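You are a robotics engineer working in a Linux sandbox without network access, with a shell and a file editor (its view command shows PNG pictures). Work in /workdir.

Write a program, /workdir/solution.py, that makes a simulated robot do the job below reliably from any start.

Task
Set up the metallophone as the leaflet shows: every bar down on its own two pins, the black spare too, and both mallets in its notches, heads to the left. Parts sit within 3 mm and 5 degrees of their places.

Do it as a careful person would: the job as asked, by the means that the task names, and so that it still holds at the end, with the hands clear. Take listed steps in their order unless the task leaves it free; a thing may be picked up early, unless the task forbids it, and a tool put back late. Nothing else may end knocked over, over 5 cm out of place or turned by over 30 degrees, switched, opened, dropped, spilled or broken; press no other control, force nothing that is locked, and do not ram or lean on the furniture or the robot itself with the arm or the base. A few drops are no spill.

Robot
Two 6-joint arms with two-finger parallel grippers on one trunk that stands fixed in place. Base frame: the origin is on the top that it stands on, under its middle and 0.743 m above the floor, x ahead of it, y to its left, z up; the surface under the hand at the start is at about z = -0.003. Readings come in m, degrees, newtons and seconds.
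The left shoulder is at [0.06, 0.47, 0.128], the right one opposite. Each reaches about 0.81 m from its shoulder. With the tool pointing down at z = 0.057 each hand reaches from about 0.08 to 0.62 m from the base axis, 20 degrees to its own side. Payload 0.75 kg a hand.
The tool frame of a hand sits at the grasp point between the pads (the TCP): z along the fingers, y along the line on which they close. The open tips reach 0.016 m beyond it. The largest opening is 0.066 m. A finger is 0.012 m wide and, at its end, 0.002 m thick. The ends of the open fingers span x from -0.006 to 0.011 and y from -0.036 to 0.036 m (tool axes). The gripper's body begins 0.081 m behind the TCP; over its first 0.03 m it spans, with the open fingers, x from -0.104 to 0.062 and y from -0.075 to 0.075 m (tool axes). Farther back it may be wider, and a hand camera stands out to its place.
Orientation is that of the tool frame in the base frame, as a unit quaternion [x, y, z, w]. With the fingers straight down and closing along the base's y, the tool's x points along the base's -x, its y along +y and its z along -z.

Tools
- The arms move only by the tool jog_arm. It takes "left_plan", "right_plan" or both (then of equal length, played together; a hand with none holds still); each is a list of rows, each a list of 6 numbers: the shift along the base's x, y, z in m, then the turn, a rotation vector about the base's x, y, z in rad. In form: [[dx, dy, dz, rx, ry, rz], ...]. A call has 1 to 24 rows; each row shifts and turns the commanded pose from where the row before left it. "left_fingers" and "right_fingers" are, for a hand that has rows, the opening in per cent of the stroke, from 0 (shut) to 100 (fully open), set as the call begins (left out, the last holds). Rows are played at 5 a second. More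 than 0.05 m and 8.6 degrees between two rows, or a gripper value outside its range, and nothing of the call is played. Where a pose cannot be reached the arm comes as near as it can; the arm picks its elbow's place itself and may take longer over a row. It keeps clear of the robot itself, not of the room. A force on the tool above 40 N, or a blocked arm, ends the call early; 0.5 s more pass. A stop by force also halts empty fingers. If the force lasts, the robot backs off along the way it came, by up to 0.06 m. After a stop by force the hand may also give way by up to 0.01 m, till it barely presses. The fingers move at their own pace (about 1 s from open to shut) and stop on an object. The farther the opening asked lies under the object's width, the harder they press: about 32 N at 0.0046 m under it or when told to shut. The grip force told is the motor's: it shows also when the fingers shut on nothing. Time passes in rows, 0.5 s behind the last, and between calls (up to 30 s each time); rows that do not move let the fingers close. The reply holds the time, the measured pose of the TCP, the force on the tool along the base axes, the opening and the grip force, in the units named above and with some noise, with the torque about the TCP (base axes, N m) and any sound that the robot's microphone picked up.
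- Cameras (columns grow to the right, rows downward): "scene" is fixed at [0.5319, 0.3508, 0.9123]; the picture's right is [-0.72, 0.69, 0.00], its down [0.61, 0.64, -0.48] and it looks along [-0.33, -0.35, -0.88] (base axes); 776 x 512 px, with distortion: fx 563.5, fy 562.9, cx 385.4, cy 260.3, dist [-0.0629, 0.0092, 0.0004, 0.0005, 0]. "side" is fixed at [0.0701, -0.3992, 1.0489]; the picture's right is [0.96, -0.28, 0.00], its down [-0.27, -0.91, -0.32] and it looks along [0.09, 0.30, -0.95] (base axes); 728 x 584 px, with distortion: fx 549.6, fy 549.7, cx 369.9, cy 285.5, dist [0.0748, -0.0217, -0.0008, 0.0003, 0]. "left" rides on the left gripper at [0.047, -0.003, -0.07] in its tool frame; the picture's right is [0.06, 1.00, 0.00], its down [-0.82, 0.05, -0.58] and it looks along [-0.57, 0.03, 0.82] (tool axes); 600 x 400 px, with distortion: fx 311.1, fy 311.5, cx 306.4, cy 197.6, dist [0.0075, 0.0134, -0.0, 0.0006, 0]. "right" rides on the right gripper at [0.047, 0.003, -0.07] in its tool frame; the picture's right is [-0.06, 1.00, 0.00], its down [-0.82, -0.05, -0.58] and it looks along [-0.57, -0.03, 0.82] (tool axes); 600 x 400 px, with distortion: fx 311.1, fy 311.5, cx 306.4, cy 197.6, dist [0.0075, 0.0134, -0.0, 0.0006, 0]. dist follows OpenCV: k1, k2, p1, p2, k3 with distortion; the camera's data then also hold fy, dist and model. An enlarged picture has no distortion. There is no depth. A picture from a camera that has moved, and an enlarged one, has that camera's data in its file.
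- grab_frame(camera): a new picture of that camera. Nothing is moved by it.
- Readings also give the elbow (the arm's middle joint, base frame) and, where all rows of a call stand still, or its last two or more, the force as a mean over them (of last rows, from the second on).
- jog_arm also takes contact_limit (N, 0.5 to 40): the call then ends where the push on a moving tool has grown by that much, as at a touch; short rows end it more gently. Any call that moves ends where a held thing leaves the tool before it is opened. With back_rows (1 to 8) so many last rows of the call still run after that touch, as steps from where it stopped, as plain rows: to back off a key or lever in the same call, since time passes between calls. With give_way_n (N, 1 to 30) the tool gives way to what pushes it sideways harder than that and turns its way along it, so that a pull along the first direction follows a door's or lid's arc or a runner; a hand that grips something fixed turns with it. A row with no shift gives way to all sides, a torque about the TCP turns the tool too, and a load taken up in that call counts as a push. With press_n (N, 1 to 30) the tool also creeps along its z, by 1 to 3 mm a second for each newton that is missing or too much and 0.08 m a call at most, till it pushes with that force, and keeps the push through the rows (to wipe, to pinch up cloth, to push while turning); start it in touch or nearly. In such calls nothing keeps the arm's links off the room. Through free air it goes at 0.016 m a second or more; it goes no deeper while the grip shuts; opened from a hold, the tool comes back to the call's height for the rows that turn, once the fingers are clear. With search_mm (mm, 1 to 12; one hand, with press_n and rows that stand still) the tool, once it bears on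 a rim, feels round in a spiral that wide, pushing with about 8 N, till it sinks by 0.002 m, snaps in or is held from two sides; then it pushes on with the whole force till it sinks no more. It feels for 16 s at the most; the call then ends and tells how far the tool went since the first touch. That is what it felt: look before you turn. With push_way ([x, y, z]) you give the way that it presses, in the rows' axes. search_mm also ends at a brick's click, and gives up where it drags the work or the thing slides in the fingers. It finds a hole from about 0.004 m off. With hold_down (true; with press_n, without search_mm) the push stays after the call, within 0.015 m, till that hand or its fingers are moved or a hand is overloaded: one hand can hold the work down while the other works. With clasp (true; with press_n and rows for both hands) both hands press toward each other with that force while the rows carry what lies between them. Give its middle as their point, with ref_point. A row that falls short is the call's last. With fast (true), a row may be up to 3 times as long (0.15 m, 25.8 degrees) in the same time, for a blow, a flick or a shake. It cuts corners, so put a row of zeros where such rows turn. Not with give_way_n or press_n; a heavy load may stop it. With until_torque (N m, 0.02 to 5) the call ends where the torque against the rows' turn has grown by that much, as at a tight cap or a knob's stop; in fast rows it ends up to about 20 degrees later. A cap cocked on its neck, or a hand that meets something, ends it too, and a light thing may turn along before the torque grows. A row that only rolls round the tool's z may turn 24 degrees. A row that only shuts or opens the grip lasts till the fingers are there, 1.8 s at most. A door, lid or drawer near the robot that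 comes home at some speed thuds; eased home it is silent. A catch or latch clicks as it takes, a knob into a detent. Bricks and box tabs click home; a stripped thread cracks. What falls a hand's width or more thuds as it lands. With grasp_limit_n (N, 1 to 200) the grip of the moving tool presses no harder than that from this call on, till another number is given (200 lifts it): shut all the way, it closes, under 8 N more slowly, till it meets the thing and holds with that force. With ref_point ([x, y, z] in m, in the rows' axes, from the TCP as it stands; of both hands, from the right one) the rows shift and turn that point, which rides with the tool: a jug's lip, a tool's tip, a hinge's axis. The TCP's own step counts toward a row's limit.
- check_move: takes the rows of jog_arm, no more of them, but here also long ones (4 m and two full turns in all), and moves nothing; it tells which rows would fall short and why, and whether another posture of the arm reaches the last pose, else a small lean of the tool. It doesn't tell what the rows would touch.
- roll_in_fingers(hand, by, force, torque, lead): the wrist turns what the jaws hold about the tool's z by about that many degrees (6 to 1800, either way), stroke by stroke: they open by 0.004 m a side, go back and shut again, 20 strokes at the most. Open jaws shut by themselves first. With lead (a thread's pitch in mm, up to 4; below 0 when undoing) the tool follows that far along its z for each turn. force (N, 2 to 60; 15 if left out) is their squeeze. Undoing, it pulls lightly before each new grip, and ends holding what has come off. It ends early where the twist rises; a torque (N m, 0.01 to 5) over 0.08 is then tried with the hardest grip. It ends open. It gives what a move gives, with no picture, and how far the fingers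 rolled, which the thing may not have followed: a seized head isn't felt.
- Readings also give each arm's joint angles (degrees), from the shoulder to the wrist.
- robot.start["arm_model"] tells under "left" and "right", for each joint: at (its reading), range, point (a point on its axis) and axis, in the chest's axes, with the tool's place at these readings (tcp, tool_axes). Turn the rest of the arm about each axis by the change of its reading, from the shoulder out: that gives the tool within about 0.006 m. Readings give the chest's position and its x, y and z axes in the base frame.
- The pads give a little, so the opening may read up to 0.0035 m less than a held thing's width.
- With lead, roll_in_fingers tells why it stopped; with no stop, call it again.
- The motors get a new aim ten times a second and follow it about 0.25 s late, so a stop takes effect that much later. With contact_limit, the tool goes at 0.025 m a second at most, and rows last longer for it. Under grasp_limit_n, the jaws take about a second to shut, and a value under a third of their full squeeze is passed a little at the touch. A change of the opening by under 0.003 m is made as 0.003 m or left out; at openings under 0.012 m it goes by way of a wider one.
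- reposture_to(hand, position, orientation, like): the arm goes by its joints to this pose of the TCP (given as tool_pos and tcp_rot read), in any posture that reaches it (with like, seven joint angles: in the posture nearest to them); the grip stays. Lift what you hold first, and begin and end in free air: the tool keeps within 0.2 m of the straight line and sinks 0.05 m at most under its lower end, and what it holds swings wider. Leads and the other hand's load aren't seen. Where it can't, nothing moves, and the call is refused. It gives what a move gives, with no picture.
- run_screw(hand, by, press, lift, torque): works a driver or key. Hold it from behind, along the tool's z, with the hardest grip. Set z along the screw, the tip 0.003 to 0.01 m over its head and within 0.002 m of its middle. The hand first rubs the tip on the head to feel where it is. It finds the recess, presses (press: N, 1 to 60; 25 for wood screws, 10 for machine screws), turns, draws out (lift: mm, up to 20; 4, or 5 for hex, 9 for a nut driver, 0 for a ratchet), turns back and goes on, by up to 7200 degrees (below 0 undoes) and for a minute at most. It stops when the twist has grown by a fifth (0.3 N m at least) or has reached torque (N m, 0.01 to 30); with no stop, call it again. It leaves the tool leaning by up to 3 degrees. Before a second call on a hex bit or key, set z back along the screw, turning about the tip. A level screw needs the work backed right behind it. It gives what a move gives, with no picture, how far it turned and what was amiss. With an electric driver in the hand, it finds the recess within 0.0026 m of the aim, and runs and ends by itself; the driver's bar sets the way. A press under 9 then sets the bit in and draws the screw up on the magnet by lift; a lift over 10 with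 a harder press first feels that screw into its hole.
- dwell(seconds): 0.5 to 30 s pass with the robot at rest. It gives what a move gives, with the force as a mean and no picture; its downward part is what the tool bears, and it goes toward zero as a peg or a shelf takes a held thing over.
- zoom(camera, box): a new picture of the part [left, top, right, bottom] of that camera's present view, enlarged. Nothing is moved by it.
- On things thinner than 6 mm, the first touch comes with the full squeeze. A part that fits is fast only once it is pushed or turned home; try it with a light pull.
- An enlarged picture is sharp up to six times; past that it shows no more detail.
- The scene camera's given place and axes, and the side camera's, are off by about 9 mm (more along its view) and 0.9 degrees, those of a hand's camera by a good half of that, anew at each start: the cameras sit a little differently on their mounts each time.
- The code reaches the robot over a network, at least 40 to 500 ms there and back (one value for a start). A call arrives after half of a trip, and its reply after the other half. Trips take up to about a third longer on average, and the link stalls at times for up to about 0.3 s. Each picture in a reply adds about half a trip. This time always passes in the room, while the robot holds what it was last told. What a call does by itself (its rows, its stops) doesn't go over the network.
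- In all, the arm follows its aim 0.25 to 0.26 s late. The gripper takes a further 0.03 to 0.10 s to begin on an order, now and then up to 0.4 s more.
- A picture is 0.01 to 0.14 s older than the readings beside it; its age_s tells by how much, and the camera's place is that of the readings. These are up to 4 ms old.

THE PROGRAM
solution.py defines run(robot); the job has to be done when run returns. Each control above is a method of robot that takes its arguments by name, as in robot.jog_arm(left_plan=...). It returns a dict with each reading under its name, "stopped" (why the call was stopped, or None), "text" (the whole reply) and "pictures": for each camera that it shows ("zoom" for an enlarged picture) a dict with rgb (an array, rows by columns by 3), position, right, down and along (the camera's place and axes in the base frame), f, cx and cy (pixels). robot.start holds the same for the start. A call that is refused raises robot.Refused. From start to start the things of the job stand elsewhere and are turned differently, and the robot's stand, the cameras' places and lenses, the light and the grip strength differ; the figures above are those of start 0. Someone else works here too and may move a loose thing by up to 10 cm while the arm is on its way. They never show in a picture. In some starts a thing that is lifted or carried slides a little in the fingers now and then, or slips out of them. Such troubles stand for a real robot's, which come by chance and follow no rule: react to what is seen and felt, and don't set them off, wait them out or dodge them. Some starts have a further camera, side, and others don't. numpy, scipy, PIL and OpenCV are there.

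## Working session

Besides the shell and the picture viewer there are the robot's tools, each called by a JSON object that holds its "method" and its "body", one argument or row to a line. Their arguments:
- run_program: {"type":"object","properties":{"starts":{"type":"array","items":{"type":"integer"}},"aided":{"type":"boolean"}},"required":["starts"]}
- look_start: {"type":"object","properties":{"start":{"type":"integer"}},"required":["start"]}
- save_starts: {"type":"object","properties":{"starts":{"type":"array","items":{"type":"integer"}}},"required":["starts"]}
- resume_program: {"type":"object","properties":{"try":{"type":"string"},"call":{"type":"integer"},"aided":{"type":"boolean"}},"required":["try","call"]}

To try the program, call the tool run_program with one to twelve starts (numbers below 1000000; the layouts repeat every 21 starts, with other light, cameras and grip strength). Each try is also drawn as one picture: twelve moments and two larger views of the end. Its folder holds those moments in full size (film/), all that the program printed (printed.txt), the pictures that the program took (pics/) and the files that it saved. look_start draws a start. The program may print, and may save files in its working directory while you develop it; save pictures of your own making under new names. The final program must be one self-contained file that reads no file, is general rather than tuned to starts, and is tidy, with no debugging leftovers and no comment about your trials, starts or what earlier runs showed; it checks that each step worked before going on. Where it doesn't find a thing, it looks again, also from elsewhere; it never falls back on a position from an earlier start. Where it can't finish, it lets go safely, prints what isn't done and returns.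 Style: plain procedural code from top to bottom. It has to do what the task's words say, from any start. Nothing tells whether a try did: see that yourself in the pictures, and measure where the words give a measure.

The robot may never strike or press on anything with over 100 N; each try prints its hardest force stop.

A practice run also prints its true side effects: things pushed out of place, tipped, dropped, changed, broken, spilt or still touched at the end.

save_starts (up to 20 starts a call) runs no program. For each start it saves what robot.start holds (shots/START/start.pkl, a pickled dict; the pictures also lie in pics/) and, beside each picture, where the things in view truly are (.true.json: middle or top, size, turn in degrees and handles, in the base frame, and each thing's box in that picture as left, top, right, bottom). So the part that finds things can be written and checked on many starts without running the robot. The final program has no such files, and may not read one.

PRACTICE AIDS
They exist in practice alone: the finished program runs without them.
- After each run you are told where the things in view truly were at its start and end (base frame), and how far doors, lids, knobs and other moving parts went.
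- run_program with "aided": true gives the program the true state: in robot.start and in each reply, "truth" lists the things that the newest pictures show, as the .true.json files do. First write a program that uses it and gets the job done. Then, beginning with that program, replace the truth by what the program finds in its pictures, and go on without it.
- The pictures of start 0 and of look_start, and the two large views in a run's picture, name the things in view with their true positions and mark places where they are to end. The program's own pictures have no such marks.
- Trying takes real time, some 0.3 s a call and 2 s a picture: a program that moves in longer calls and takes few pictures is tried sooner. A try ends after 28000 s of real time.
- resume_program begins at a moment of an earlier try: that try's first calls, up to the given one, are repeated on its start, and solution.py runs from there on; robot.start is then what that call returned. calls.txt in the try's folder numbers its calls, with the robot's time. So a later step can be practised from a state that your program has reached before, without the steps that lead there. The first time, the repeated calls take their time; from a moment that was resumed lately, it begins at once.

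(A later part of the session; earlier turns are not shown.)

```bash
cd /workdir && cat src/f_sight.py
```

```text
# ---------------------------------------------------------------- keeping track of where the things are

SURE, HEIGHTS = 0.7, (0.018, 0.003, 0.034, 0.052)
ON_EDGE = list(product((0.011, 0.026, 0.053), (13, 7)))


def around(T, reach):
    return np.array([T[:2, 3] - reach, T[:2, 3] + reach])


def scenery(job, but=None):
    """The frame with the parts that sit on it, in the frame's axes."""
    seated = [part for part in job.parts if part.rest is not None and part is not but]
    return job.frame_shape + [s for part in seated for s in placed(part.shape, part.rest, 0.2)]


def over_frame(job, T, margin):
    return np.all(np.abs(moved(inv(job.frame), T[:3, 3])[:2]) < np.add((0.19, 0.118), margin))


def take_turn(job, arm):
    for other in job.arms:
        if other is not arm:
            park(other)


def aligned(job, view):
    """A picture from afar, its camera placed so that the frame is where it is believed to be."""
    if not job.frame_in_doubt:
        fit = fit_pose(view, inv(view.T) @ job.frame, scenery(job), doubt(10, 1.0, inv(job.frame) @ view.T))
        if fit.support > 0.5 and fit.count > 40:
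            view.T = job.frame @ inv(fit.T)
    return view


def all_views(job, near=None):
    """Pictures of the table, one by one: from the fixed cameras, then from the hands, nearest to a pose first.

    A post that the arm doesn't get to is not tried again.
    """
    for arm in job.arms:
        park(arm)
    for camera in job.cameras:
        yield view_of(job.robot.grab_frame(camera=camera)['pictures'][camera])
    posts = [(arm, post, stance(arm, *post)) for arm in job.arms for post in arm.posts]
    if near is not None:
        posts.sort(key=lambda entry: norm(entry[2][:2, 3] - near[:2, 3]))
    for arm, post, T in posts:
        take_turn(job, arm)
        arm.posts.remove(post)
        travel(arm, T)
        arm.posts.append(post)
        yield look(arm)


def locate_frame(job):
    for view in all_views(job, flat(MIDDLE, 0, 0)):
        fit = find_frame(view, TABLE, scenery(job))
        if fit is not None:
            T = view.T @ fit.T
            job.frame, job.frame_in_doubt = flat(*T[:2, 3], 0, yaw_of(T)), False
            for arm in job.arms:
                arm.adrift, arm.known = True, []
            return
    raise Setback('the frame is not to be seen')


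def wrong_colour(view, shape, covers):
    """How much of the bars of a shape (camera's axes) shows another colour than their own, from 0 to 1."""
    spots, misfits = np.array(list(product((-0.6, 0.6), np.linspace(-0.9, 0.9, 10), (1,)))), [np.zeros(3)]
    for s in shape:
        if s.kind == 'box' and s.colour in HUES:
            points = s.c + spots @ s.A.T
            pixels = project(view, points)
            seen = in_sight(view, pixels) & (first_hit(covers, points, -1)[1] > 1)
            misfits.append(colour_misfit(sample(view.pale, pixels[None])[0], s.colour, white_of(view))[seen])
    return np.concatenate(misfits).clip(0, 1).mean()


def fit_frame(view, T, shape, cov, covers):
    fit = fit_pose(view, T, shape, cov, covers)
    fit.wrong = wrong_colour(view, placed(shape, fit.T), covers)
    fit.merit = fit.support - 0.3 * fit.wrong
    return fit


def sight_frame(job, arm, view, scale):
    """Fits the frame in a hand's picture and corrects the arm's offsets by it; tells whether the frame was there.

    One pin is like the next, so after a long move the fit has to beat those that are one pin off.
    """
    covers = [] if arm.held is None else placed(arm.held.shape, inv(arm.mount) @ arm.grip)
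    for part in job.parts:
        if part.rest is None and part is not arm.held and part.score >= SURE and over_frame(job, part.T, 0):
            covers += placed(part.shape, inv(view.T) @ part.T)
    T, shape, cov = inv(view.T) @ job.frame, scenery(job), doubt(3, 0.8, inv(job.frame) @ tool_pose(arm))
    near, wide = (3.5, 6) if arm.adrift else (scale, 3)
    fit = fit_frame(view, T, shape, cov * near ** 2, covers)
    if fit.support < 0.72:
        rival = fit_frame(view, T, shape, cov * wide ** 2, covers)
        fit = rival if rival.merit > fit.merit + 0.1 and rival.support > 0.62 and rival.count > 30 else fit
    if scale >= 1:
        rivals = [fit_frame(view, fit.T @ pose((step * MM, 0, 0)), shape, cov / 2, covers) for step in (-PITCH, PITCH)]
        rival = max(rivals, key=lambda rival: rival.merit)
        least = max(fit.count, 30 if fit.wrong > rival.wrong + 0.4 else 60)
        fit = rival if rival.merit > fit.merit + 0.08 and rival.support > 0.62 and rival.count > least else fit
    if fit.support < (0.62 if arm.adrift else 0.45) or fit.count < 30 * arm.adrift or fit.off > 6:
        return False
    view.T, arm.adrift = job.frame @ inv(fit.T), False
    arm.offset = solve_joints(arm, view.T @ inv(arm.mount), arm.joints + arm.offset) - arm.joints
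    if fit.support > 0.7:
        arm.known.append((arm.joints, arm.offset, min(fit.count, 200)))
    return True


def need_frame(job, arm, view, scale):
    if not sight_frame(job, arm, view, scale):
        job.frame_in_doubt = True
        raise Setback('the frame is not where it was')


def sight_fingers(arm, view):
    """Finds how the camera sits on the hand by where it shows the empty fingers."""
    view.hidden[:] = 0
    cov = doubt(np.array([4, 3.5, 6]), 0.4, arm.told_mount)
    arm.finger_fits.append(fit_pose(view, inv(arm.told_mount), finger_outline(arm.width), cov))
    best = max(fit.support for fit in arm.finger_fits)
    errors = [twist_of(inv(fit.T @ arm.told_mount)) for fit in arm.finger_fits if fit.support >= 0.8 * best]
    arm.mount = arm.told_mount @ twist(np.median(errors, 0))
    view.T = tool_pose(arm) @ arm.mount
    hide_fingers(view, arm.mount, arm.width)


def calibrate(job, arm):
    """Finds how the arm's readings err by looking at the frame from high above, then from nearer."""
    take_turn(job, arm)
    x, y, _ = (job.frame[:3, 3] - arm.points[1]) * [1, -np.sign(arm.points[1, 1]), 1]
    seen = 0
    for swing, short, height in ((0, 0.12, 0.2), (-6, 0.09, 0.16), (0, 0.06, 0.13)):
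        radius = min(np.hypot(x, y) - (0 if arm.held else short), 0.5)
        travel(arm, stance(arm, min(np.arctan2(y, x) / DEG + swing, 72), radius, height))
        view = look(arm)
        if arm.held is None and len(arm.finger_fits) < 3:
            sight_fingers(arm, view)
        seen += sight_frame(job, arm, view, 1.2)
    if seen < 2:
        job.frame_in_doubt = True
        raise Setback('the %s hand does not see the frame where it should be' % arm.name)


def vacant(job, part, T):
    """Whether a pose is other than that of a seated part; one of the same colour is more easily mistaken for this one."""
    for other in job.parts:
        if other.rest is not None and other.is_bar == part.is_bar:
            there, near = inv(job.frame @ other.rest) @ T, (0.012, 0.04) if other.colour == part.colour else (0.011, 0.012)
            if abs(there[1, 1]) > 0.99 and np.all(np.abs(there[:2, 3]) < near):
                return False
    return True


def spot(job, view, area, part, height, width=BAR_WIDTH):
    """Runs the finder for all parts of one kind; a list of (part, pose, score) for those that are still loose."""
    if part.is_bar:
        found = find_bars(view, area, [other for other in job.parts if other.is_bar], height + part.thick / 2, width)
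        return [(bar, T @ flat(0, 0, 0, np.pi * (letter_way(view, T, bar) < 0)), score) for bar, T, score in found
                if bar.rest is None and vacant(job, bar, T)]
    mallets = sorted((other for other in job.parts if not other.is_bar), key=lambda other: other is not part)
    found = [(T, score) for _, T, score in find_mallets(view, area, mallets, height) if vacant(job, part, T)]
    found.sort(key=lambda entry: -entry[1] if part.T is None else norm(entry[0][:2, 3] - part.T[:2, 3]))
    return [(mallet, T, score) for mallet, (T, score) in zip(mallets, found) if mallet.rest is None]


def note_places(job, view, part):
    """Keeps the best place seen so far for each part.

    Heights other than the racks' are tried for this part alone, and a bar that has strayed may stand on edge.
    """
    sweeps = [(TABLE, height, BAR_WIDTH) for height in HEIGHTS]
    if part.is_bar and part.strayed_from is not None:
        sweeps += [(around(part.strayed_from, 0.25), height, width) for height, width in ON_EDGE]
    for area, height, width in sweeps:
        for thing, T, score in spot(job, view, area, part, height, width):
            score += 0 if height == HEIGHTS[0] else -1 if thing is not part else -0.05 if width == BAR_WIDTH else 0.07
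            if score > thing.score and all(norm(T[:2, 3] - place) > 0.015 for place in thing.ruled_out):
                thing.T, thing.score = T, score
        if part.score >= SURE:
            return


def search(job, part):
    """Looks for a part from one place after another till it is fairly sure where that lies."""
    near, part.score = part.T, 0.0
    for view in all_views(job, near):
        note_places(job, aligned(job, view), part)
        if part.score >= SURE:
            return
    if part.score < 0.5 or part.T[0, 3] > job.frame[0, 3] + 0.25:
        part.score, part.ruled_out = 0.0, []
        raise Setback('the %s is not to be seen' % part.name)
    part.score = SURE


def fit_part(job, view, part, T, shift, tilt, depth=0):
    """Fits a part expected at T; that may be off by shift and tilt in its own axes, and by depth along the line of sight."""
    others = placed(scenery(job, part), inv(view.T) @ job.frame) if over_frame(job, T, 0.1) else []
    middle = part.keys.mean(0) * 0.6
    cov = doubt(np.array(shift), np.array(tilt) * [1, 1 if part.is_bar else 0.01, 1], pose(middle))
    sight = unit(moved(inv(T), view.T[:3, 3]) - middle) * depth * MM
    cov[:3, :3] += np.outer(sight, sight)
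    fit = fit_pose(view, inv(view.T) @ T, part.shape, cov, others, 'wood' if part.is_bar else 'shade')
    fit.T, fit.others = view.T @ fit.T, others
    fit.found = fit.support > 0.66 and fit.count > 12 and fit.off < 6
    if fit.found:
        backing = [fit.good[fit.edges.owner == k] for k in range(len(part.shape))]
        fit.found = all(good.mean() > 0.35 for good in backing if len(good) > 9)
    return fit


def lie_of(part, T):
    """How a part that was fitted at T is taken to lie: a slight roll is taken for none."""
    return T if part.is_bar and abs(T[2, 0]) > 0.12 else level(T)


def worth(job, view, part, fit):
    """How well a fit stands for a loose part. A bar has to show both sides, its colour, sheen or not, and no stray marks."""
    if not fit.found or not vacant(job, part, fit.T):
        return 0.0
    if not part.is_bar:
        return merit_of(fit)
    sides = fit.edges.normal[fit.edges.long & (fit.good > 0.5)]
    if not 5 <= np.sum(sides @ sides[:1].T < 0) <= len(sides) - 5:
        return 0.0
    along = np.arange(4 * MM - part.length / 2, part.length / 2 - 4 * MM, MM)
    face = np.stack(np.broadcast_arrays(np.array([-7.2, -1.5, 1.5, 7.2]) * MM, along[:, None], part.belly), -1)
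    face = moved(inv(view.T) @ fit.T, face)
    pixels = project(view, face)
    seen = in_sight(view, pixels).all(1) & (first_hit(fit.others, face[:, 1], -1)[1] > 0.97)
    left, one, two, right = np.moveaxis(sample(view.pale, pixels)[seen], 1, 0)
    if seen.sum() < 20 or np.percentile(colour_misfit(np.r_[left, right], part.colour, white_of(view)), 30) > 0.8:
        return 0.0
    marks = np.maximum(norm(one - (left + right) / 2), norm(two - (left + right) / 2)) - norm(left - right) > 0.25
    reach = np.abs(along[seen])
    bare = (reach > 0.011) & (np.abs(reach - part.keys[1, 1]) > (0.022 if over_frame(job, fit.T, 0) else 0.006))
    return merit_of(fit) - 0.25 * (np.sum(marks & bare) > 2)


def troubled(part):
    """Whether a part has fallen, moved or been missed, and so may lie in any way."""
    return part.strayed_from is not None or bool(part.missed)


def guesses(job, view, part):
    """Fits of a part, the likeliest first, each with the other things that the finder saw beside it."""
    if misfit(part, part.T, job.frame @ part.seat)[0] < 8 * MM:
        shift, tilt = ((1, 1.5, 0.8), (0.8, 1, 1)) if part.is_bar else ((1.5, 4, 0.4), (0.3, 1, 1))
        fit = fit_part(job, view, part, job.frame @ part.seat, shift, tilt)
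        fit.support += 0.06
        yield fit, []
    for k, height in enumerate((*(part.T[2, 3] + np.array([0, 9, -9]) * MM), *HEIGHTS[1:])):
        found = spot(job, view, around(part.T, 0.19), part, height)
        for thing, T, _ in found:
            if thing is part:
                yield fit_part(job, view, part, T, (2, 3, 2), (7, 3, 1.5), 8), found
        if k == 1:
            yield fit_part(job, view, part, part.T, (7, 8, 8), (10, 5, 6)), found


def rolled_fits(job, view, bar, best):
    """Fits of a bar that leans or stands on edge, given the best fit of it lying flat, if there is one."""
    starts, rolls = [level(best.T)] if best else [], (12, 25)
    if not best or best.support < 0.87:
        found = [(score, T) for height, width in ON_EDGE
                 for thing, T, score in spot(job, view, around(bar.T, 0.14), bar, height, width) if thing is bar]
        found.sort(key=lambda entry: 2 * gap_between(entry[1], bar, bar.T) - entry[0])
        starts, rolls = starts + [T for _, T in found[:2]], (12, 25, 45, 65, 90)
        yield from (fit_part(job, view, bar, rolled(level(bar.T), roll), (8, 8, 7), (6, 8, 8)) for roll in (-90, 90))
    for T, roll, side in product(starts, rolls, (-1, 1)):
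        yield fit_part(job, view, bar, rolled(T, side * roll), (2, 4, 2), (5, 5, 1 + roll / 15), 8)


def sight_part(job, view, part):
    """Finds a part near where it is believed to be in a hand's picture, and its neighbours too."""
    best, most, seen = None, 0.64, []
    for fit, found in guesses(job, view, part):
        merit = worth(job, view, part, fit)
        if merit > most:
            best, most, seen = fit, merit, found
        if most > 0.87:
            break
    if part.is_bar and troubled(part):
        for fit in rolled_fits(job, view, part, best):
            merit = worth(job, view, part, fit) - 0.02
            if merit > max(most, 0.8) and fit.count > 40:
                best, most = fit, merit
    if best is None:
        return False
    part.T, part.score = lie_of(part, best.T), 1.0
    for thing, T, score in seen:
        if thing is not part and score > 0.5 and gap_between(T, part, part.T) < 0.07:
            fit = fit_part(job, view, thing, T, (2, 3, 2), (10, 3, 1.5), 8)
            elsewhere = thing.score >= SURE and gap_between(fit.T, thing, thing.T) > 0.03
            if worth(job, view, thing, fit) > (0.9 if elsewhere else 0.75) and gap_between(fit.T, part, part.T) > 0.012:
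                thing.T, thing.score = level(fit.T), max(thing.score, score)
    return True


def sight_again(job, arm, part):
    """Brings the pose of a part under the open hand up to date; tells whether it showed."""
    view = look(arm)
    for wide in (1, 2.5):
        fit = fit_part(job, view, part, part.T, (2 * wide, 2 * wide, 2), (2 * wide, 0.5 * wide ** 2, wide), 3 * wide)
        if fit.found:
            part.T = lie_of(part, fit.T)
            return True
    return False


def crossing(sights):
    """The pose of a mallet that two eyes saw, each as lying level at some pose of its own."""
    rays = [unit(T[:3, 3] - eye) for eye, T in sights]
    aside = [np.eye(3) - np.outer(ray, ray) for ray in rays]
    head = np.linalg.solve(sum(aside), sum(P @ eye for P, (eye, _) in zip(aside, sights)))
    along = unit(np.cross(*(np.cross(ray, T[:3, 1]) for ray, (_, T) in zip(rays, sights))))
    return level(pose(head, np.outer(along * np.sign(along @ sights[0][1][:3, 1]), (0, 1, 0))))


def sight_offered(job, arm, bar, afresh):
    """The pose of a bar that the other hand holds up before this one."""
    view, starts = look(arm), [bar.T]
    if afresh:
        upright = SimpleNamespace(**{**vars(view), 'T': inv(bar.T) @ view.T})
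        for _, T, _ in find_bars(upright, around(pose(), 0.14), [bar], bar.belly):
            starts.append(bar.T @ T @ flat(0, 0, 0, np.pi * (T[1, 1] < 0)))
    fits = [fit_part(job, view, bar, T, (wide, wide, wide), (wide / 2, 2, wide / 2), wide)
            for T in starts for wide in ((4, 10) if afresh else (2, 5))]
    fit = max(fits, key=merit_of)
    if fit.support < 0.55 or fit.count < 40:
        raise Setback('the %s hand does not see the %s' % (arm.name, bar.name))
    bar.T = fit.T
    return bar.T


def bare_side(view, part):
    """The side of a part, -1 or 1 along its x, on which the picture is more like the pale table."""
    def unlike(side):
        spots = np.linspace(*part.ends, 20) + side * (part.width / 2 + np.reshape([4, 8, 12], (3, 1, 1)) * MM) * [1, 0, 0]
        pixels = project(view, moved(inv(view.T) @ part.T, spots))
        seen = in_sight(view, pixels)
        return np.sum(norm(sample(view.tone, pixels) - tone(white_of(view))) * seen) / (seen.sum() + 1)

    return min((-1, 1), key=unlike)


def read_letter(view, bar):
    """Settles which way round a bar lies; one that shows no letter lies face down."""
    ink = ink_on(view, bar.T)
    if ink is not None:
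        bar.face_down = np.percentile(np.ptp(ink[:, 6:-6], axis=0), 70) < 0.15
    if letter_way(view, bar.T, bar) < -0.3:
        bar.T = bar.T @ flat(0, 0, 0, np.pi)


def sight_load(job, arm, view, scale):
    """Measures how the held part sits in the fingers; it may have slid or tipped."""
    tool, fits = view.T @ inv(arm.mount), []
    for wide in (scale, 3, 8):
        shift, tilt = (0.7, 2.5 * wide, min(1.2 * wide, 4)), (3 * wide, max(0.15 * wide ** 2, 0.3), 0.7)
        fits.append(fit_part(job, view, arm.held, tool @ arm.grip, shift, tilt))
        if fits[-1].found and fits[-1].support > 0.86:
            break
    fit = max(fits, key=lambda fit: fit.found + fit.support + 0.05 * (fit is fits[0]))
    if not fit.found:
        raise Setback('the %s is not seen in the fingers' % arm.held.name)
    arm.grip = inv(tool) @ fit.T


def misfit(part, T, goal):
    """How far a part's keys are from their places at a goal: the larger sideways miss, and their two heights."""
    miss = moved(T, part.keys) - moved(goal, part.keys)
    return norm(miss[:, :2]).max(), miss[:, 2]
```

```bash
cd /workdir && cat sm.sh tr.sh; ./sm.sh 040 | head -120
```

```text
#!/bin/bash
# one line per go; RUN or RUN:start
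for d in /workdir/runs/${1%%:*}_start$( [[ $1 == *:* ]] && echo ${1##*:} || echo '*' ); do echo "== $(basename $d)"
grep -E "========|SETBACK|SEATED|  plan | review|locate_frame|search|put_back|slip_in|turn_over|lay_flat|coax_free" $d/trace.txt | sed 's/  */ /g' | awk '{ if ($3=="centre") {printf "\n%s CENTRE %s:", $1,$5} else if ($3=="advance") {printf "\n%s %s %s:", $1,$5,$6} else if ($3=="plan") {printf " %s%s%s", toupper(substr($4,1,1)), ($8==1?"+":"-"), ($NF=="RELAY"?">":"")} else if ($3=="SETBACK") {printf " [%s", $1; for(i=5;i<=NF&&i<=18;i++) printf " %s",$i; printf "]"} else if ($NF=="SEATED") printf " OK"; else if ($3=="slip_in") printf " in%s", substr($4,1,1); else printf " %s",$3 }' | if [ -z "$2" ]; then grep -v -E '^[0-9]+ [a-z]+ [a-z]+:( locate_frame)?( search)?( [LR][+-]>?){2,3}( inT OK)?$'; else cat; fi; done
#!/bin/bash
awk -v a=$2 -v b=$3 '$1>=a && $1<=b' /workdir/runs/${1%%:*}_start$( [[ $1 == *:* ]] && echo ${1##*:} || echo '*' )/trace.txt | grep -v -E "${HIDE:-grip \[}" | sed 's/  */ /g' | cut -c1-${4:-150}
== 040_start42

469 second mallet: R+ R+ inT OK review locate_frame
496 CENTRE second: OK review locate_frame
== 040_start43

470 first mallet: search R+ R+ [494 right arm is at the end of its reach]
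494 first mallet: [499 right arm is at the end of its reach]
499 first mallet: put_back search R+ R+ inT OK
539 second mallet: R+ R+ inT OK review locate_frame
== 040_start44

146 long green: R-> R- [156 fingers did not get down beside the long green bar]
484 second mallet: L+ L+ inT OK review locate_frame
== 040_start45

44 long red: L+> L+> [57 long red bar is not seen in the fingers]
57 long red: [59 long red bar is not seen in the fingers]
59 long red: put_back search L-> L->
499 second mallet: L+ L+ inT OK review locate_frame
533 CENTRE second: OK review locate_frame
== 040_start46

508 second mallet: R+ R+ [521 fingers did not get hold of the second mallet]
521 second mallet: R+ R+ inT OK review locate_frame
552 CENTRE first: OK
583 CENTRE second: OK review locate_frame
== 040_start47

0 spare black: locate_frame L+> L+> [27 left arm was stopped: stopped in row 8 (left hand): the held thing left]
480 second mallet: R+ R+ inF [511 second mallet is not seen in the fingers]
511 second mallet: [514 second mallet is not seen in the fingers]
514 second mallet: put_back search R+ R+ [541 frame is not where it was]
541 second mallet: locate_frame [560 second mallet is not seen in the fingers]
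560 second mallet: put_back search R+ R+ [581 second mallet is not seen in the fingers]
581 second mallet: [583 second mallet is not seen in the fingers]
583 second mallet: put_back search R+ R+ inT OK review locate_frame
619 CENTRE first: OK
648 CENTRE second: OK review locate_frame
== 040_start48

472 second mallet: R+ R+ inT OK review locate_frame
== 040_start49

496 second mallet: R+ R+ inT OK review locate_frame
== 040_start50

451 second mallet: R+ R+ inT OK review locate_frame
478 CENTRE second: OK review locate_frame
== 040_start51

439 second mallet: L+ L+ inT OK review locate_frame
479 CENTRE second: OK review locate_frame
```

```bash
cd /workdir && cat src/d_arm.py; cat src/z_debug.py
```

```text
# ---------------------------------------------------------------- the arms

STROKE, TIP = 0.066, np.array([0.0025, 0.0, 0.016])
LINK, WRIST, FOLDED, REACH, ELBOW_ROOM = 0.303, 0.2, 0.172, 0.592, 0.028
DOWN = np.diag([-1.0, 1.0, -1.0])
TRAVEL, MIDDLE = 0.088, 0.3
POSTS = [(15, 0.32, 0.25, 24), (35, 0.22, 0.25, 28), (78, 0.24, 0.25, 28), (52, 0.41, 0.25, 18)]


class Setback(Exception):
    """A step didn't work out; the job goes on from what is then seen."""


def make_arm(robot, name):
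    """offset is what the true joint angles have more than the read ones, and known holds those found in past postures.

    side is where each joint is in its play.
    """
    model, start = robot.start['arm_model'][name], robot.start
    live = [k for k, (low, high) in enumerate(model['range']) if high > low]
    chest = pose(start['chest position'], np.array(start['chest axes']).T)
    home = pose(model['tcp'], Rotation.from_matrix(np.array(model['tool_axes']).T).as_matrix())
    arm = SimpleNamespace(robot=robot, name=name, live=live, zero=np.radians(model['at'])[live], home=chest @ home,
                          limits=np.radians(model['range'])[live], points=moved(chest, model['point'])[live],
                          axes=unit(np.array(model['axis'])[live] @ chest[:3, :3].T), offset=np.zeros(6),
                          side=np.zeros(6), held=None, grip=None, move=None, parked=False, adrift=True, finger_fits=[],
                          known=[], posts=list(POSTS))
    note_readings(arm, start)
    arm.mount = arm.told_mount = inv(tool_pose(arm)) @ view_of(start['pictures'][name]).T
    return arm


def note_readings(arm, reply):
    read = pose(reply[arm.name + '_tool_pos'], Rotation.from_quat(reply[arm.name + '_tcp_rot']).as_matrix())
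    arm.joints = solve_joints(arm, read, np.radians(reply[arm.name + '_joint angles'])[arm.live])
    arm.width = reply[arm.name + '_gripper_width']


def tool_at(arm, joints):
    """The tool's pose at these joint angles, and how it shifts and turns with each of them."""
    T, axes, points = np.eye(4), [], []
    for axis, point, angle in zip(arm.axes, arm.points, joints - arm.zero):
        axes.append(T[:3, :3] @ axis)
        points.append(moved(T, point))
        R = cv2.Rodrigues(axis * angle)[0]
        T = T @ pose(point - R @ point, R)
    T = T @ arm.home
    return T, np.r_[np.cross(axes, T[:3, 3] - points).T, np.transpose(axes)]


def tool_pose(arm):
    return tool_at(arm, arm.joints + arm.offset)[0]


def step_between(A, B):
    """The shift and the turn, both in the base's axes, that lead from one pose to another."""
    return np.r_[B[:3, 3] - A[:3, 3], turn_of(B @ inv(A))]


def solve_joints(arm, T, joints):
    """The joint angles near the given ones that bring the tool nearest to T."""
    for _ in range(30):
        here, J = tool_at(arm, joints)
        miss = step_between(here, T)
        if norm(miss) < 1e-5:
            break
        change = np.linalg.solve(J.T @ J + 1e-5 * np.eye(6), J.T @ miss)
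        joints = joints + change / max(1, np.abs(change).max() / 0.4)
    return joints


def wrist_of(arm, T):
    """The way from the shoulder to the wrist, for one tool pose or an array of them."""
    return T[..., :3, 3] - WRIST * T[..., :3, 2] - arm.points[1]


def stretch(arm, T):
    return norm(wrist_of(arm, T))


def elbow_out(arm, T):
    """How far the elbow of a folded arm swings out beyond the robot's side, where a wall may be."""
    wrist = wrist_of(arm, T)
    slope = np.arcsin(unit(wrist)[..., 2]) + np.arccos(np.minimum(norm(wrist) / (2 * LINK), 1))
    return LINK * np.minimum(np.cos(slope), 0) * unit(wrist[..., :2])[..., 1] * np.sign(arm.points[1, 1])


def within_limits(arm, joints, margin):
    return np.all((joints > arm.limits[:, 0] + margin) & (joints < arm.limits[:, 1] - margin))


def joints_for(arm, T, margin=2 * DEG):
    """The joint readings that put the tool at T with the elbow up, or None."""
    if not FOLDED < stretch(arm, T) < REACH + 5 * MM:
        return None
    x, y, _ = wrist_of(arm, T)
    joints = np.r_[np.arctan2(y, x) * arm.axes[0, 2], np.radians([15, 75, 0, 90, 0])]
    joints[5] = yaw_of(inv(tool_at(arm, joints)[0]) @ T) * (arm.axes[5] @ arm.home[:3, 2])
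    joints = wrap(solve_joints(arm, T, joints) - arm.offset)
    return joints if within_limits(arm, joints, margin) else None


def jog(arm, rows, opening=None):
    order = {arm.name + '_plan': [[float(v) for v in row] for row in rows]}
    if opening is not None:
        order[arm.name + '_fingers'] = float(np.clip(100 * opening / STROKE, 0, 100))
    reply = arm.robot.jog_arm(**order)
    note_readings(arm, reply)
    arm.parked = False
    if reply['stopped']:
        arm.side = np.zeros(6)
        raise Setback('the %s arm was stopped: %s' % (arm.name, reply['stopped']))


def play_and_sag(arm, joints):
    """How far friction makes each joint trail its command, and how far the arm's weight bends it."""
    lever = norm((tool_at(arm, joints)[0][:3, 3] - arm.points[1])[:2])
    return np.radians([0.33, 0.33 + 0.85 * lever, 0.4, 0.18, 0.18, 0.33]), np.radians([0, 1.7 * lever, 0.6, 0, 0, 0])


def aim_for(arm, joints, side):
    """The command that leaves the joints at these angles when they bear on this side of their play."""
    play, sag = play_and_sag(arm, joints)
    return joints + play * side - sag


def line(arm, start, end, bow=0.0, turn_midway=False):
    """Tool poses along a line from one joint command to another; the line may bow along x."""
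    first, last = (tool_at(arm, aim)[0][:3, 3] for aim in (start, end))
    poses = []
    for u in np.linspace(0, 1, 25):
        shares = np.r_[[u] * 5, np.clip(3 * u - 1, 0, 1) if turn_midway else u]
        position = first + u * (last - first) + (4 * u * (1 - u) * bow, 0, 0)
        poses.append(pose(position, tool_at(arm, start + shares * (end - start))[0][:3, :3]))
    return poses


def rows_along(poses, pace, least=2):
    """Rows that lead along some poses, easing in and out; pace is their mean length."""
    steps = np.array([step_between(a, b) for a, b in zip(poses, poses[1:])])
    way = np.r_[0, np.cumsum(np.maximum(norm(steps[:, :3]) / pace, norm(steps[:, 3:]) / (5 * DEG)) + 1e-9)]
    t = np.linspace(0, 1, max(least, int(np.ceil(way[-1]))) + 1)
    stops = []
    for at in np.interp(t * t * (3 - 2 * t) * way[-1], way, np.arange(len(way))):
        k = min(int(at), len(steps) - 1)
        stops.append(pose(poses[k][:3, 3] + (at - k) * steps[k, :3], turn((at - k) * steps[k, 3:]) @ poses[k][:3, :3]))
    return [step_between(a, b) for a, b in zip(stops, stops[1:])]


def play_rows(arm, rows, settle, opening=None):
    rows = rows + [np.zeros(6)] * settle
    first = (len(rows) - 1) % 24 + 1
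    jog(arm, rows[:first], opening)
    for k in range(first, len(rows), 24):
        jog(arm, rows[k:k + 24])


def take_up(arm, side):
    """Rows that bring the joints to bear on one side of their play without moving them."""
    if np.abs(side - arm.side).max() < 0.05:
        return []
    return rows_along(line(arm, aim_for(arm, arm.joints, arm.side), aim_for(arm, arm.joints, side)), 0.02, 3)


def joints_near(arm, T):
    """The joint readings for a pose near the present one; on the way up they may stop short at their limits."""
    goal, rising = solve_joints(arm, T, arm.joints + arm.offset) - arm.offset, (T - tool_pose(arm))[2, 3] > 0.01
    if stretch(arm, T) > REACH + 8 * MM or not (rising or within_limits(arm, goal, 0)):
        raise Setback('the %s arm is at the end of its reach' % arm.name)
    return np.clip(goal, *arm.limits.T)


def go(arm, T, pace=0.012, settle=4):
    """A short straight move of the tool; a joint is not reversed for a trifle."""
    start, change = arm.joints, joints_near(arm, T) - arm.joints
    change[(change * arm.side <= 0) & (np.abs(change) < 0.12 * DEG)] = 0
    side = np.where(change == 0, arm.side, np.sign(change))
    rows = rows_along(line(arm, aim_for(arm, start, side), aim_for(arm, start + change, side)), pace)
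    play_rows(arm, take_up(arm, side) + rows, settle)
    arm.side = side


def come_down(arm, T, gain=1.0):
    """An exact move: its last stretch is straight down, and on it the joints bear on the same side every time."""
    goal = joints_near(arm, T)
    fall = goal - solve_joints(arm, shifted(T, UP * 8 * MM), goal + arm.offset) + arm.offset
    goal, side = arm.joints + gain * (goal - arm.joints), np.where(np.abs(fall) > 0.05 * DEG, np.sign(fall), 1.0)
    aims = [aim_for(arm, arm.joints, arm.side), aim_for(arm, goal - fall - 0.15 * DEG * side, -side),
            aim_for(arm, goal - fall, side), aim_for(arm, goal, side)]
    rows = [row for a, b, least in zip(aims, aims[1:], (4, 2, 5)) for row in rows_along(line(arm, a, b), 0.012, least)]
    play_rows(arm, rows, 4)
    arm.side = side


def lowest_point(arm, T):
    tip = moved(T, TIP)[2]
    return tip if arm.held is None else min(tip, moved(T @ arm.grip, arm.held.ends)[:, 2].min() - arm.held.belly)


def lifted(arm, T, height=TRAVEL, like=()):
    """A tool pose raised till the hand and its load are at a height.

    It gives way to or from the shoulder, so that the arm is no more stretched or folded than is safe or than at some poses.
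    """
    reach = max([REACH + 4 * MM] + [stretch(arm, other) for other in like])
    room = max([ELBOW_ROOM + 6 * MM] + [elbow_out(arm, other) for other in like or [T]])
    T = shifted(T, UP * max(height - lowest_point(arm, T), 0))
    outward = unit(wrist_of(arm, T) * [1, 1, 0]) * MM
    while stretch(arm, T) > reach and T[2, 3] < arm.points[1, 2] + 0.3:
        T = shifted(T, -outward)
    while elbow_out(arm, T) > room:
        T = shifted(T, outward)
    return T


def above(arm, T):
    """A tool pose raised to where the hand can come and go."""
    return lifted(arm, T, max(TRAVEL, lowest_point(arm, T) + 0.05))


def rise(arm, height=TRAVEL, settle=0):
    here = tool_pose(arm)
    if lowest_point(arm, here) < height - 0.012:
        go(arm, lifted(arm, here, height), 0.015, settle=settle)


def likely_offset(arm, joints):
    """The arm's offsets in a posture, judged by those that were found in like ones."""
    if not arm.known:
        return arm.offset
    postures, offsets, weights = (np.array(column) for column in zip(*arm.known))
    return np.average(offsets, 0, weights / (0.1 + norm((postures - joints) * [1, 1, 1, 1, 1, 0.5])) ** 4)


def travel(arm, T, settle=4):
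    """Takes the tool over the things to T, clear of what stands around the table's middle.

    Empty fingers are opened on the way, and a mallet is turned midway.
    """
    goal = joints_for(arm, T)
    if goal is None:
        raise Setback('the %s arm does not reach there' % arm.name)
    rise(arm)
    offset = likely_offset(arm, goal)
    goal, arm.offset = np.clip(goal + arm.offset - offset, *arm.limits.T), offset
    side = np.where(np.abs(goal - arm.joints) > 0.1 * DEG, np.sign(goal - arm.joints), arm.side)
    a, b = tool_pose(arm)[:3, 3], T[:3, 3]
    unwieldy = arm.held is not None and not arm.held.is_bar and abs(goal[5] - arm.joints[5]) > 30 * DEG
    bow = (MIDDLE - (a[0] + b[0]) / 2) * np.clip((abs(a[1] - b[1]) - 0.1) / 0.3 + unwieldy, 0, 0.6)
    aim = aim_for(arm, goal, side)
    poses = line(arm, aim_for(arm, arm.joints, arm.side), aim, bow, unwieldy)
    floor = min(lowest_point(arm, poses[0]), lowest_point(arm, poses[-1]))
    humps = 0.04 * unwieldy * np.sin(np.linspace(0, np.pi, len(poses)))
    poses = [lifted(arm, stop, floor + hump, (poses[0], poses[-1])) for stop, hump in zip(poses, humps)]
    play_rows(arm, rows_along(poses, 0.03), settle, None if arm.held else STROKE)
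    play, sag = play_and_sag(arm, goal)
    arm.side = np.clip((aim + sag - arm.joints) / play, -1, 1)
    if norm(step_between(tool_pose(arm), T)[:3]) > 0.04:
        raise Setback('the %s arm did not get there' % arm.name)


def stance(arm, azimuth, radius, height, lean=0):
    """The tool at a distance from the shoulder, its camera looking outward; azimuth (inward) and lean are in degrees."""
    way = -np.sign(arm.points[1, 1]) * azimuth * DEG
    x, y, _ = arm.points[1] + radius * np.array([np.cos(way), np.sin(way), 0])
    return pose((x, y, height), turn(UP * way) @ turn((0, lean * DEG, 0)) @ DOWN)


def park(arm):
    if not arm.parked:
        travel(arm, stance(arm, 7, 0.27, 0.22), 0)
        arm.parked = True


def look(arm):
    """A picture from the hand, placed where the camera is believed to be."""
    view = view_of(arm.robot.grab_frame(camera=arm.name)['pictures'][arm.name])
    arm.joints = solve_joints(arm, view.T @ inv(arm.told_mount), arm.joints)
    view.T = tool_pose(arm) @ arm.mount
    hide_fingers(view, arm.mount, arm.width if arm.held is None else arm.held.width - MM)
    return view


# ---- development hooks
import pickle, sys, traceback, time as _time
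np.set_printoptions(suppress=True, linewidth=200, precision=1)
DBG = SimpleNamespace(trace=None, fits=[], moves=[], pics=0, calls=0, t=0.0, job=None, depth=0, truth=[], t0=_time.time())
def tr(*a):
    print('%4d %6.1f' % (DBG.calls, DBG.t), ' ' * DBG.depth, *a, file=DBG.trace, flush=True)
class Spy:
    def __init__(self, robot): self.r = robot; self.start = robot.start; self.Refused = robot.Refused
    def __getattr__(self, name):
        def call(**kw):
            out = getattr(self.r, name)(**kw); DBG.calls += 1; DBG.t = out.get('time', DBG.t)
            for p in out.get('pictures', {}).values(): DBG.pics += 1; p['n'] = DBG.calls
            if name == 'jog_arm':
                DBG.moves.append((DBG.calls, kw, {k: v for k, v in out.items() if k not in ('pictures', 'text', 'truth')}))
                if out['stopped'] or 'out of reach' in out['text']: tr('!!', out['stopped'], [v for k, v in out.items() if 'reach' in k])
                extra = [k for k in out if 'sound' in k or 'heard' in k]
                if extra: tr('SOUND', [(k, out[k]) for k in extra])
            if 'truth' in out: DBG.truth.append((DBG.calls, out['truth']))
            return out
        return call
_view_of = view_of
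def view_of(p):
    v = _view_of(p); v.n = p.get('n', 0); return v
_fit_pose = fit_pose
def fit_pose(view, T0, shape, cov, others=(), ground='table'):
    f = _fit_pose(view, T0, shape, cov, others, ground)
    what = 'fingers' if shape[0].kind == 'line' else 'frame' if len(shape) > 9 else shape[0].colour
    slim = lambda S: [(s.kind, s.c.astype(np.float32), s.A.astype(np.float32), s.colour, s.trust, s.taper) for s in S]
    DBG.fits.append(dict(n=view.n, what=what, T0=T0, T=f.T.copy(), cov=cov, shape=slim(shape), others=slim(others), ground=ground, VT=view.T.copy(),
                         hidden=cv2.imencode('.png', view.hidden)[1], support=f.support, count=f.count, off=f.off, caller=sys._getframe(2).f_code.co_name))
    d = twist_of(inv(T0) @ f.T)
    back = ' '.join('%.1f' % f.good[f.edges.owner == k].mean() for k in range(len(shape)) if (f.edges.owner == k).any()) if len(shape) < 4 and f.count else ''
    tr('fit#%d %s sup %.2f n %d off %.1f' % (len(DBG.fits) - 1, what, f.support, f.count, f.off), d[:3] / MM, d[3:] / DEG, back)
    return f
def _wrap(name, after=None, before=None):
    inner = globals()[name]
    def outer(*a, **k):
        if before is not False: tr(name, *([before(*a, **k)] if before else []))
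        DBG.depth += before is not False
        try: out = inner(*a, **k)
        finally: DBG.depth -= before is not False
        if after: after(out, *a, **k)
        return out
    globals()[name] = outer
def _res(tag):
    def after(out, arm, T, *a, **k):
        d = step_between(T, tool_pose(arm)); tr(tag, arm.name[0], T[:3, 3] / MM, 'left', d[:3] / MM, d[3:] / DEG, 'w %.1f' % (arm.width / MM))
    return after
_wrap('go', _res('go'), False); _wrap('come_down', _res('down'), False); _wrap('travel', _res('travel'), False)
_wrap('misfit', lambda o, *a: tr('misfit %.2f' % (o[0] / MM), o[1] / MM), False)
_wrap('plan_move', lambda m, job, part: tr('plan', m.arm.name, 'cost %.1f way %d place %.0f open %.0f lean %.0f' % (m.cost, m.way, m.place / MM, m.opening / MM, np.degrees(np.arccos(min(1, -m.grip[2, 2])))), 'seat' if m.seating else 'RELAY'), False)
_wrap('spot', lambda o, job, view, area, part, h, *a: tr('spot h %.0f' % (h / MM), ' '.join('%s:%.2f' % (t.name[0] + '-' + t.name.split()[1], s) for t, T, s in o)), False)
_wrap('calibrate', lambda o, job, arm: tr('mount', twist_of(arm.mount @ inv(arm.told_mount))[:3] / MM, 'offset', arm.offset / DEG))
_wrap('inspect', lambda o, job, part, m: tr('at', part.T[:3, 3] / MM, 'yaw %.1f tilt %.1f roll %.0f' % (yaw_of(level(part.T)) / DEG, np.degrees(np.arcsin(part.T[2, 1])), np.degrees(np.arctan2(-part.T[2, 0], part.T[2, 2]))), 'SEATED' if part.rest is not None else ''))
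_wrap('note_seat', lambda o, job, part, T: tr('seat?', part.name, o, ((moved(inv(job.frame @ part.seat) @ T, part.keys) - part.keys) / MM).ravel()), False)
_wrap('gauge_slope', lambda o, job, part, m: tr('gauged', part.T[:3, 3] / MM, 'yaw %.1f tilt %.1f' % (yaw_of(level(part.T)) / DEG, np.degrees(np.arcsin(part.T[2, 1])))))
_wrap('worth', lambda o, *a: tr('worth %.2f' % o), False)
_wrap('slip_in', lambda o, *a: tr('slip_in', o), False)
_wrap('sight_again', lambda o, job, arm, part: tr('tip', moved(inv(part.T) @ tool_pose(arm), TIP) / MM, o), False)
_wrap('sight_load', lambda o, job, arm, *a: tr('grip', moved(inv(arm.grip), TIP) / MM, 'w %.1f' % (arm.width / MM)), False)
for _n in ('grasp', 'deliver', 'seat_load', 'lay_down', 'let_go', 'put_back', 'turn_over', 'lay_flat', 'coax_free', 'locate_frame', 'search', 'review'): _wrap(_n)
DBG.states = {}
RESUME = None
def _keep(job, part=None):
    DBG.job = job
    if all(a.held is None for a in job.arms):
        DBG.states[DBG.calls] = pickle.dumps(dict(job={k: getattr(job, k) for k in ('frame', 'frame_in_doubt')},
            parts=[{k: getattr(p, k) for k in ('T', 'score', 'rest', 'ruled_out', 'missed', 'strayed_from', 'face_down')} for p in job.parts],
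            arms=[{k: getattr(a, k) for k in ('offset', 'side', 'mount', 'told_mount', 'joints', 'width', 'parked', 'adrift')} for a in job.arms]))
    return '======== ' + part.name if part else ''
_wrap('advance', None, _keep); _wrap('centre', None, _keep); _wrap('stand_clear', None, _keep)
_Setback_init = Setback.__init__
LIMIT = 6
def _count(self, *a):
    tr('SETBACK', *a); _Setback_init(self, *a); DBG.setbacks = getattr(DBG, 'setbacks', 0) + 1
    if DBG.setbacks > LIMIT: raise KeyboardInterrupt
Setback.__init__ = _count
ONLY = None
_set_up = set_up
def set_up(job, part):
    if RESUME and not DBG.job:
        DBG.job = job; state = pickle.loads(RESUME['state']); vars(job).update(state['job']); DBG.calls = DBG.first = RESUME['call']
        for things, facts in ((job.parts, state['parts']), (job.arms, state['arms'])):
            for thing, fact in zip(things, facts): vars(thing).update(fact)
        for arm in job.arms: arm.finger_fits = [0] * 3
    if ONLY is None or job.parts.index(part) in ONLY: _set_up(job, part)
_run = run
def run(robot):
    DBG.trace = open('trace.txt', 'w')
    spy = Spy(robot)
    if RESUME:
        spy.start = RESUME['start']
        for p in spy.start['pictures'].values(): p['rgb'] = np.zeros(p['rgb'], np.uint8)
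    DBG.start = {**{k: v for k, v in spy.start.items() if k != 'truth'}, 'pictures': {c: {**p, 'rgb': np.shape(p['rgb'])} for c, p in spy.start['pictures'].items()}}
    try: _run(spy)
    except KeyboardInterrupt: print('cut short by the setback limit')
    except Exception: traceback.print_exc(file=sys.stdout); raise
    finally:
        print('setbacks', getattr(DBG, 'setbacks', 0), 'calls', DBG.calls, 'pics', DBG.pics, 'robot time %.0f real %.0f' % (DBG.t, _time.time() - DBG.t0))
        job = DBG.job
        state = job and dict(frame=job.frame, mounts=[a.mount for a in job.arms], offsets=[a.offset for a in job.arms], rest=[p.rest for p in job.parts])
        pickle.dump(dict(fits=DBG.fits, moves=DBG.moves, state=state, truth=DBG.truth, states=DBG.states, start=DBG.start, first=getattr(DBG, 'first', 0), last=DBG.calls), open('log.pkl', 'wb'))
```

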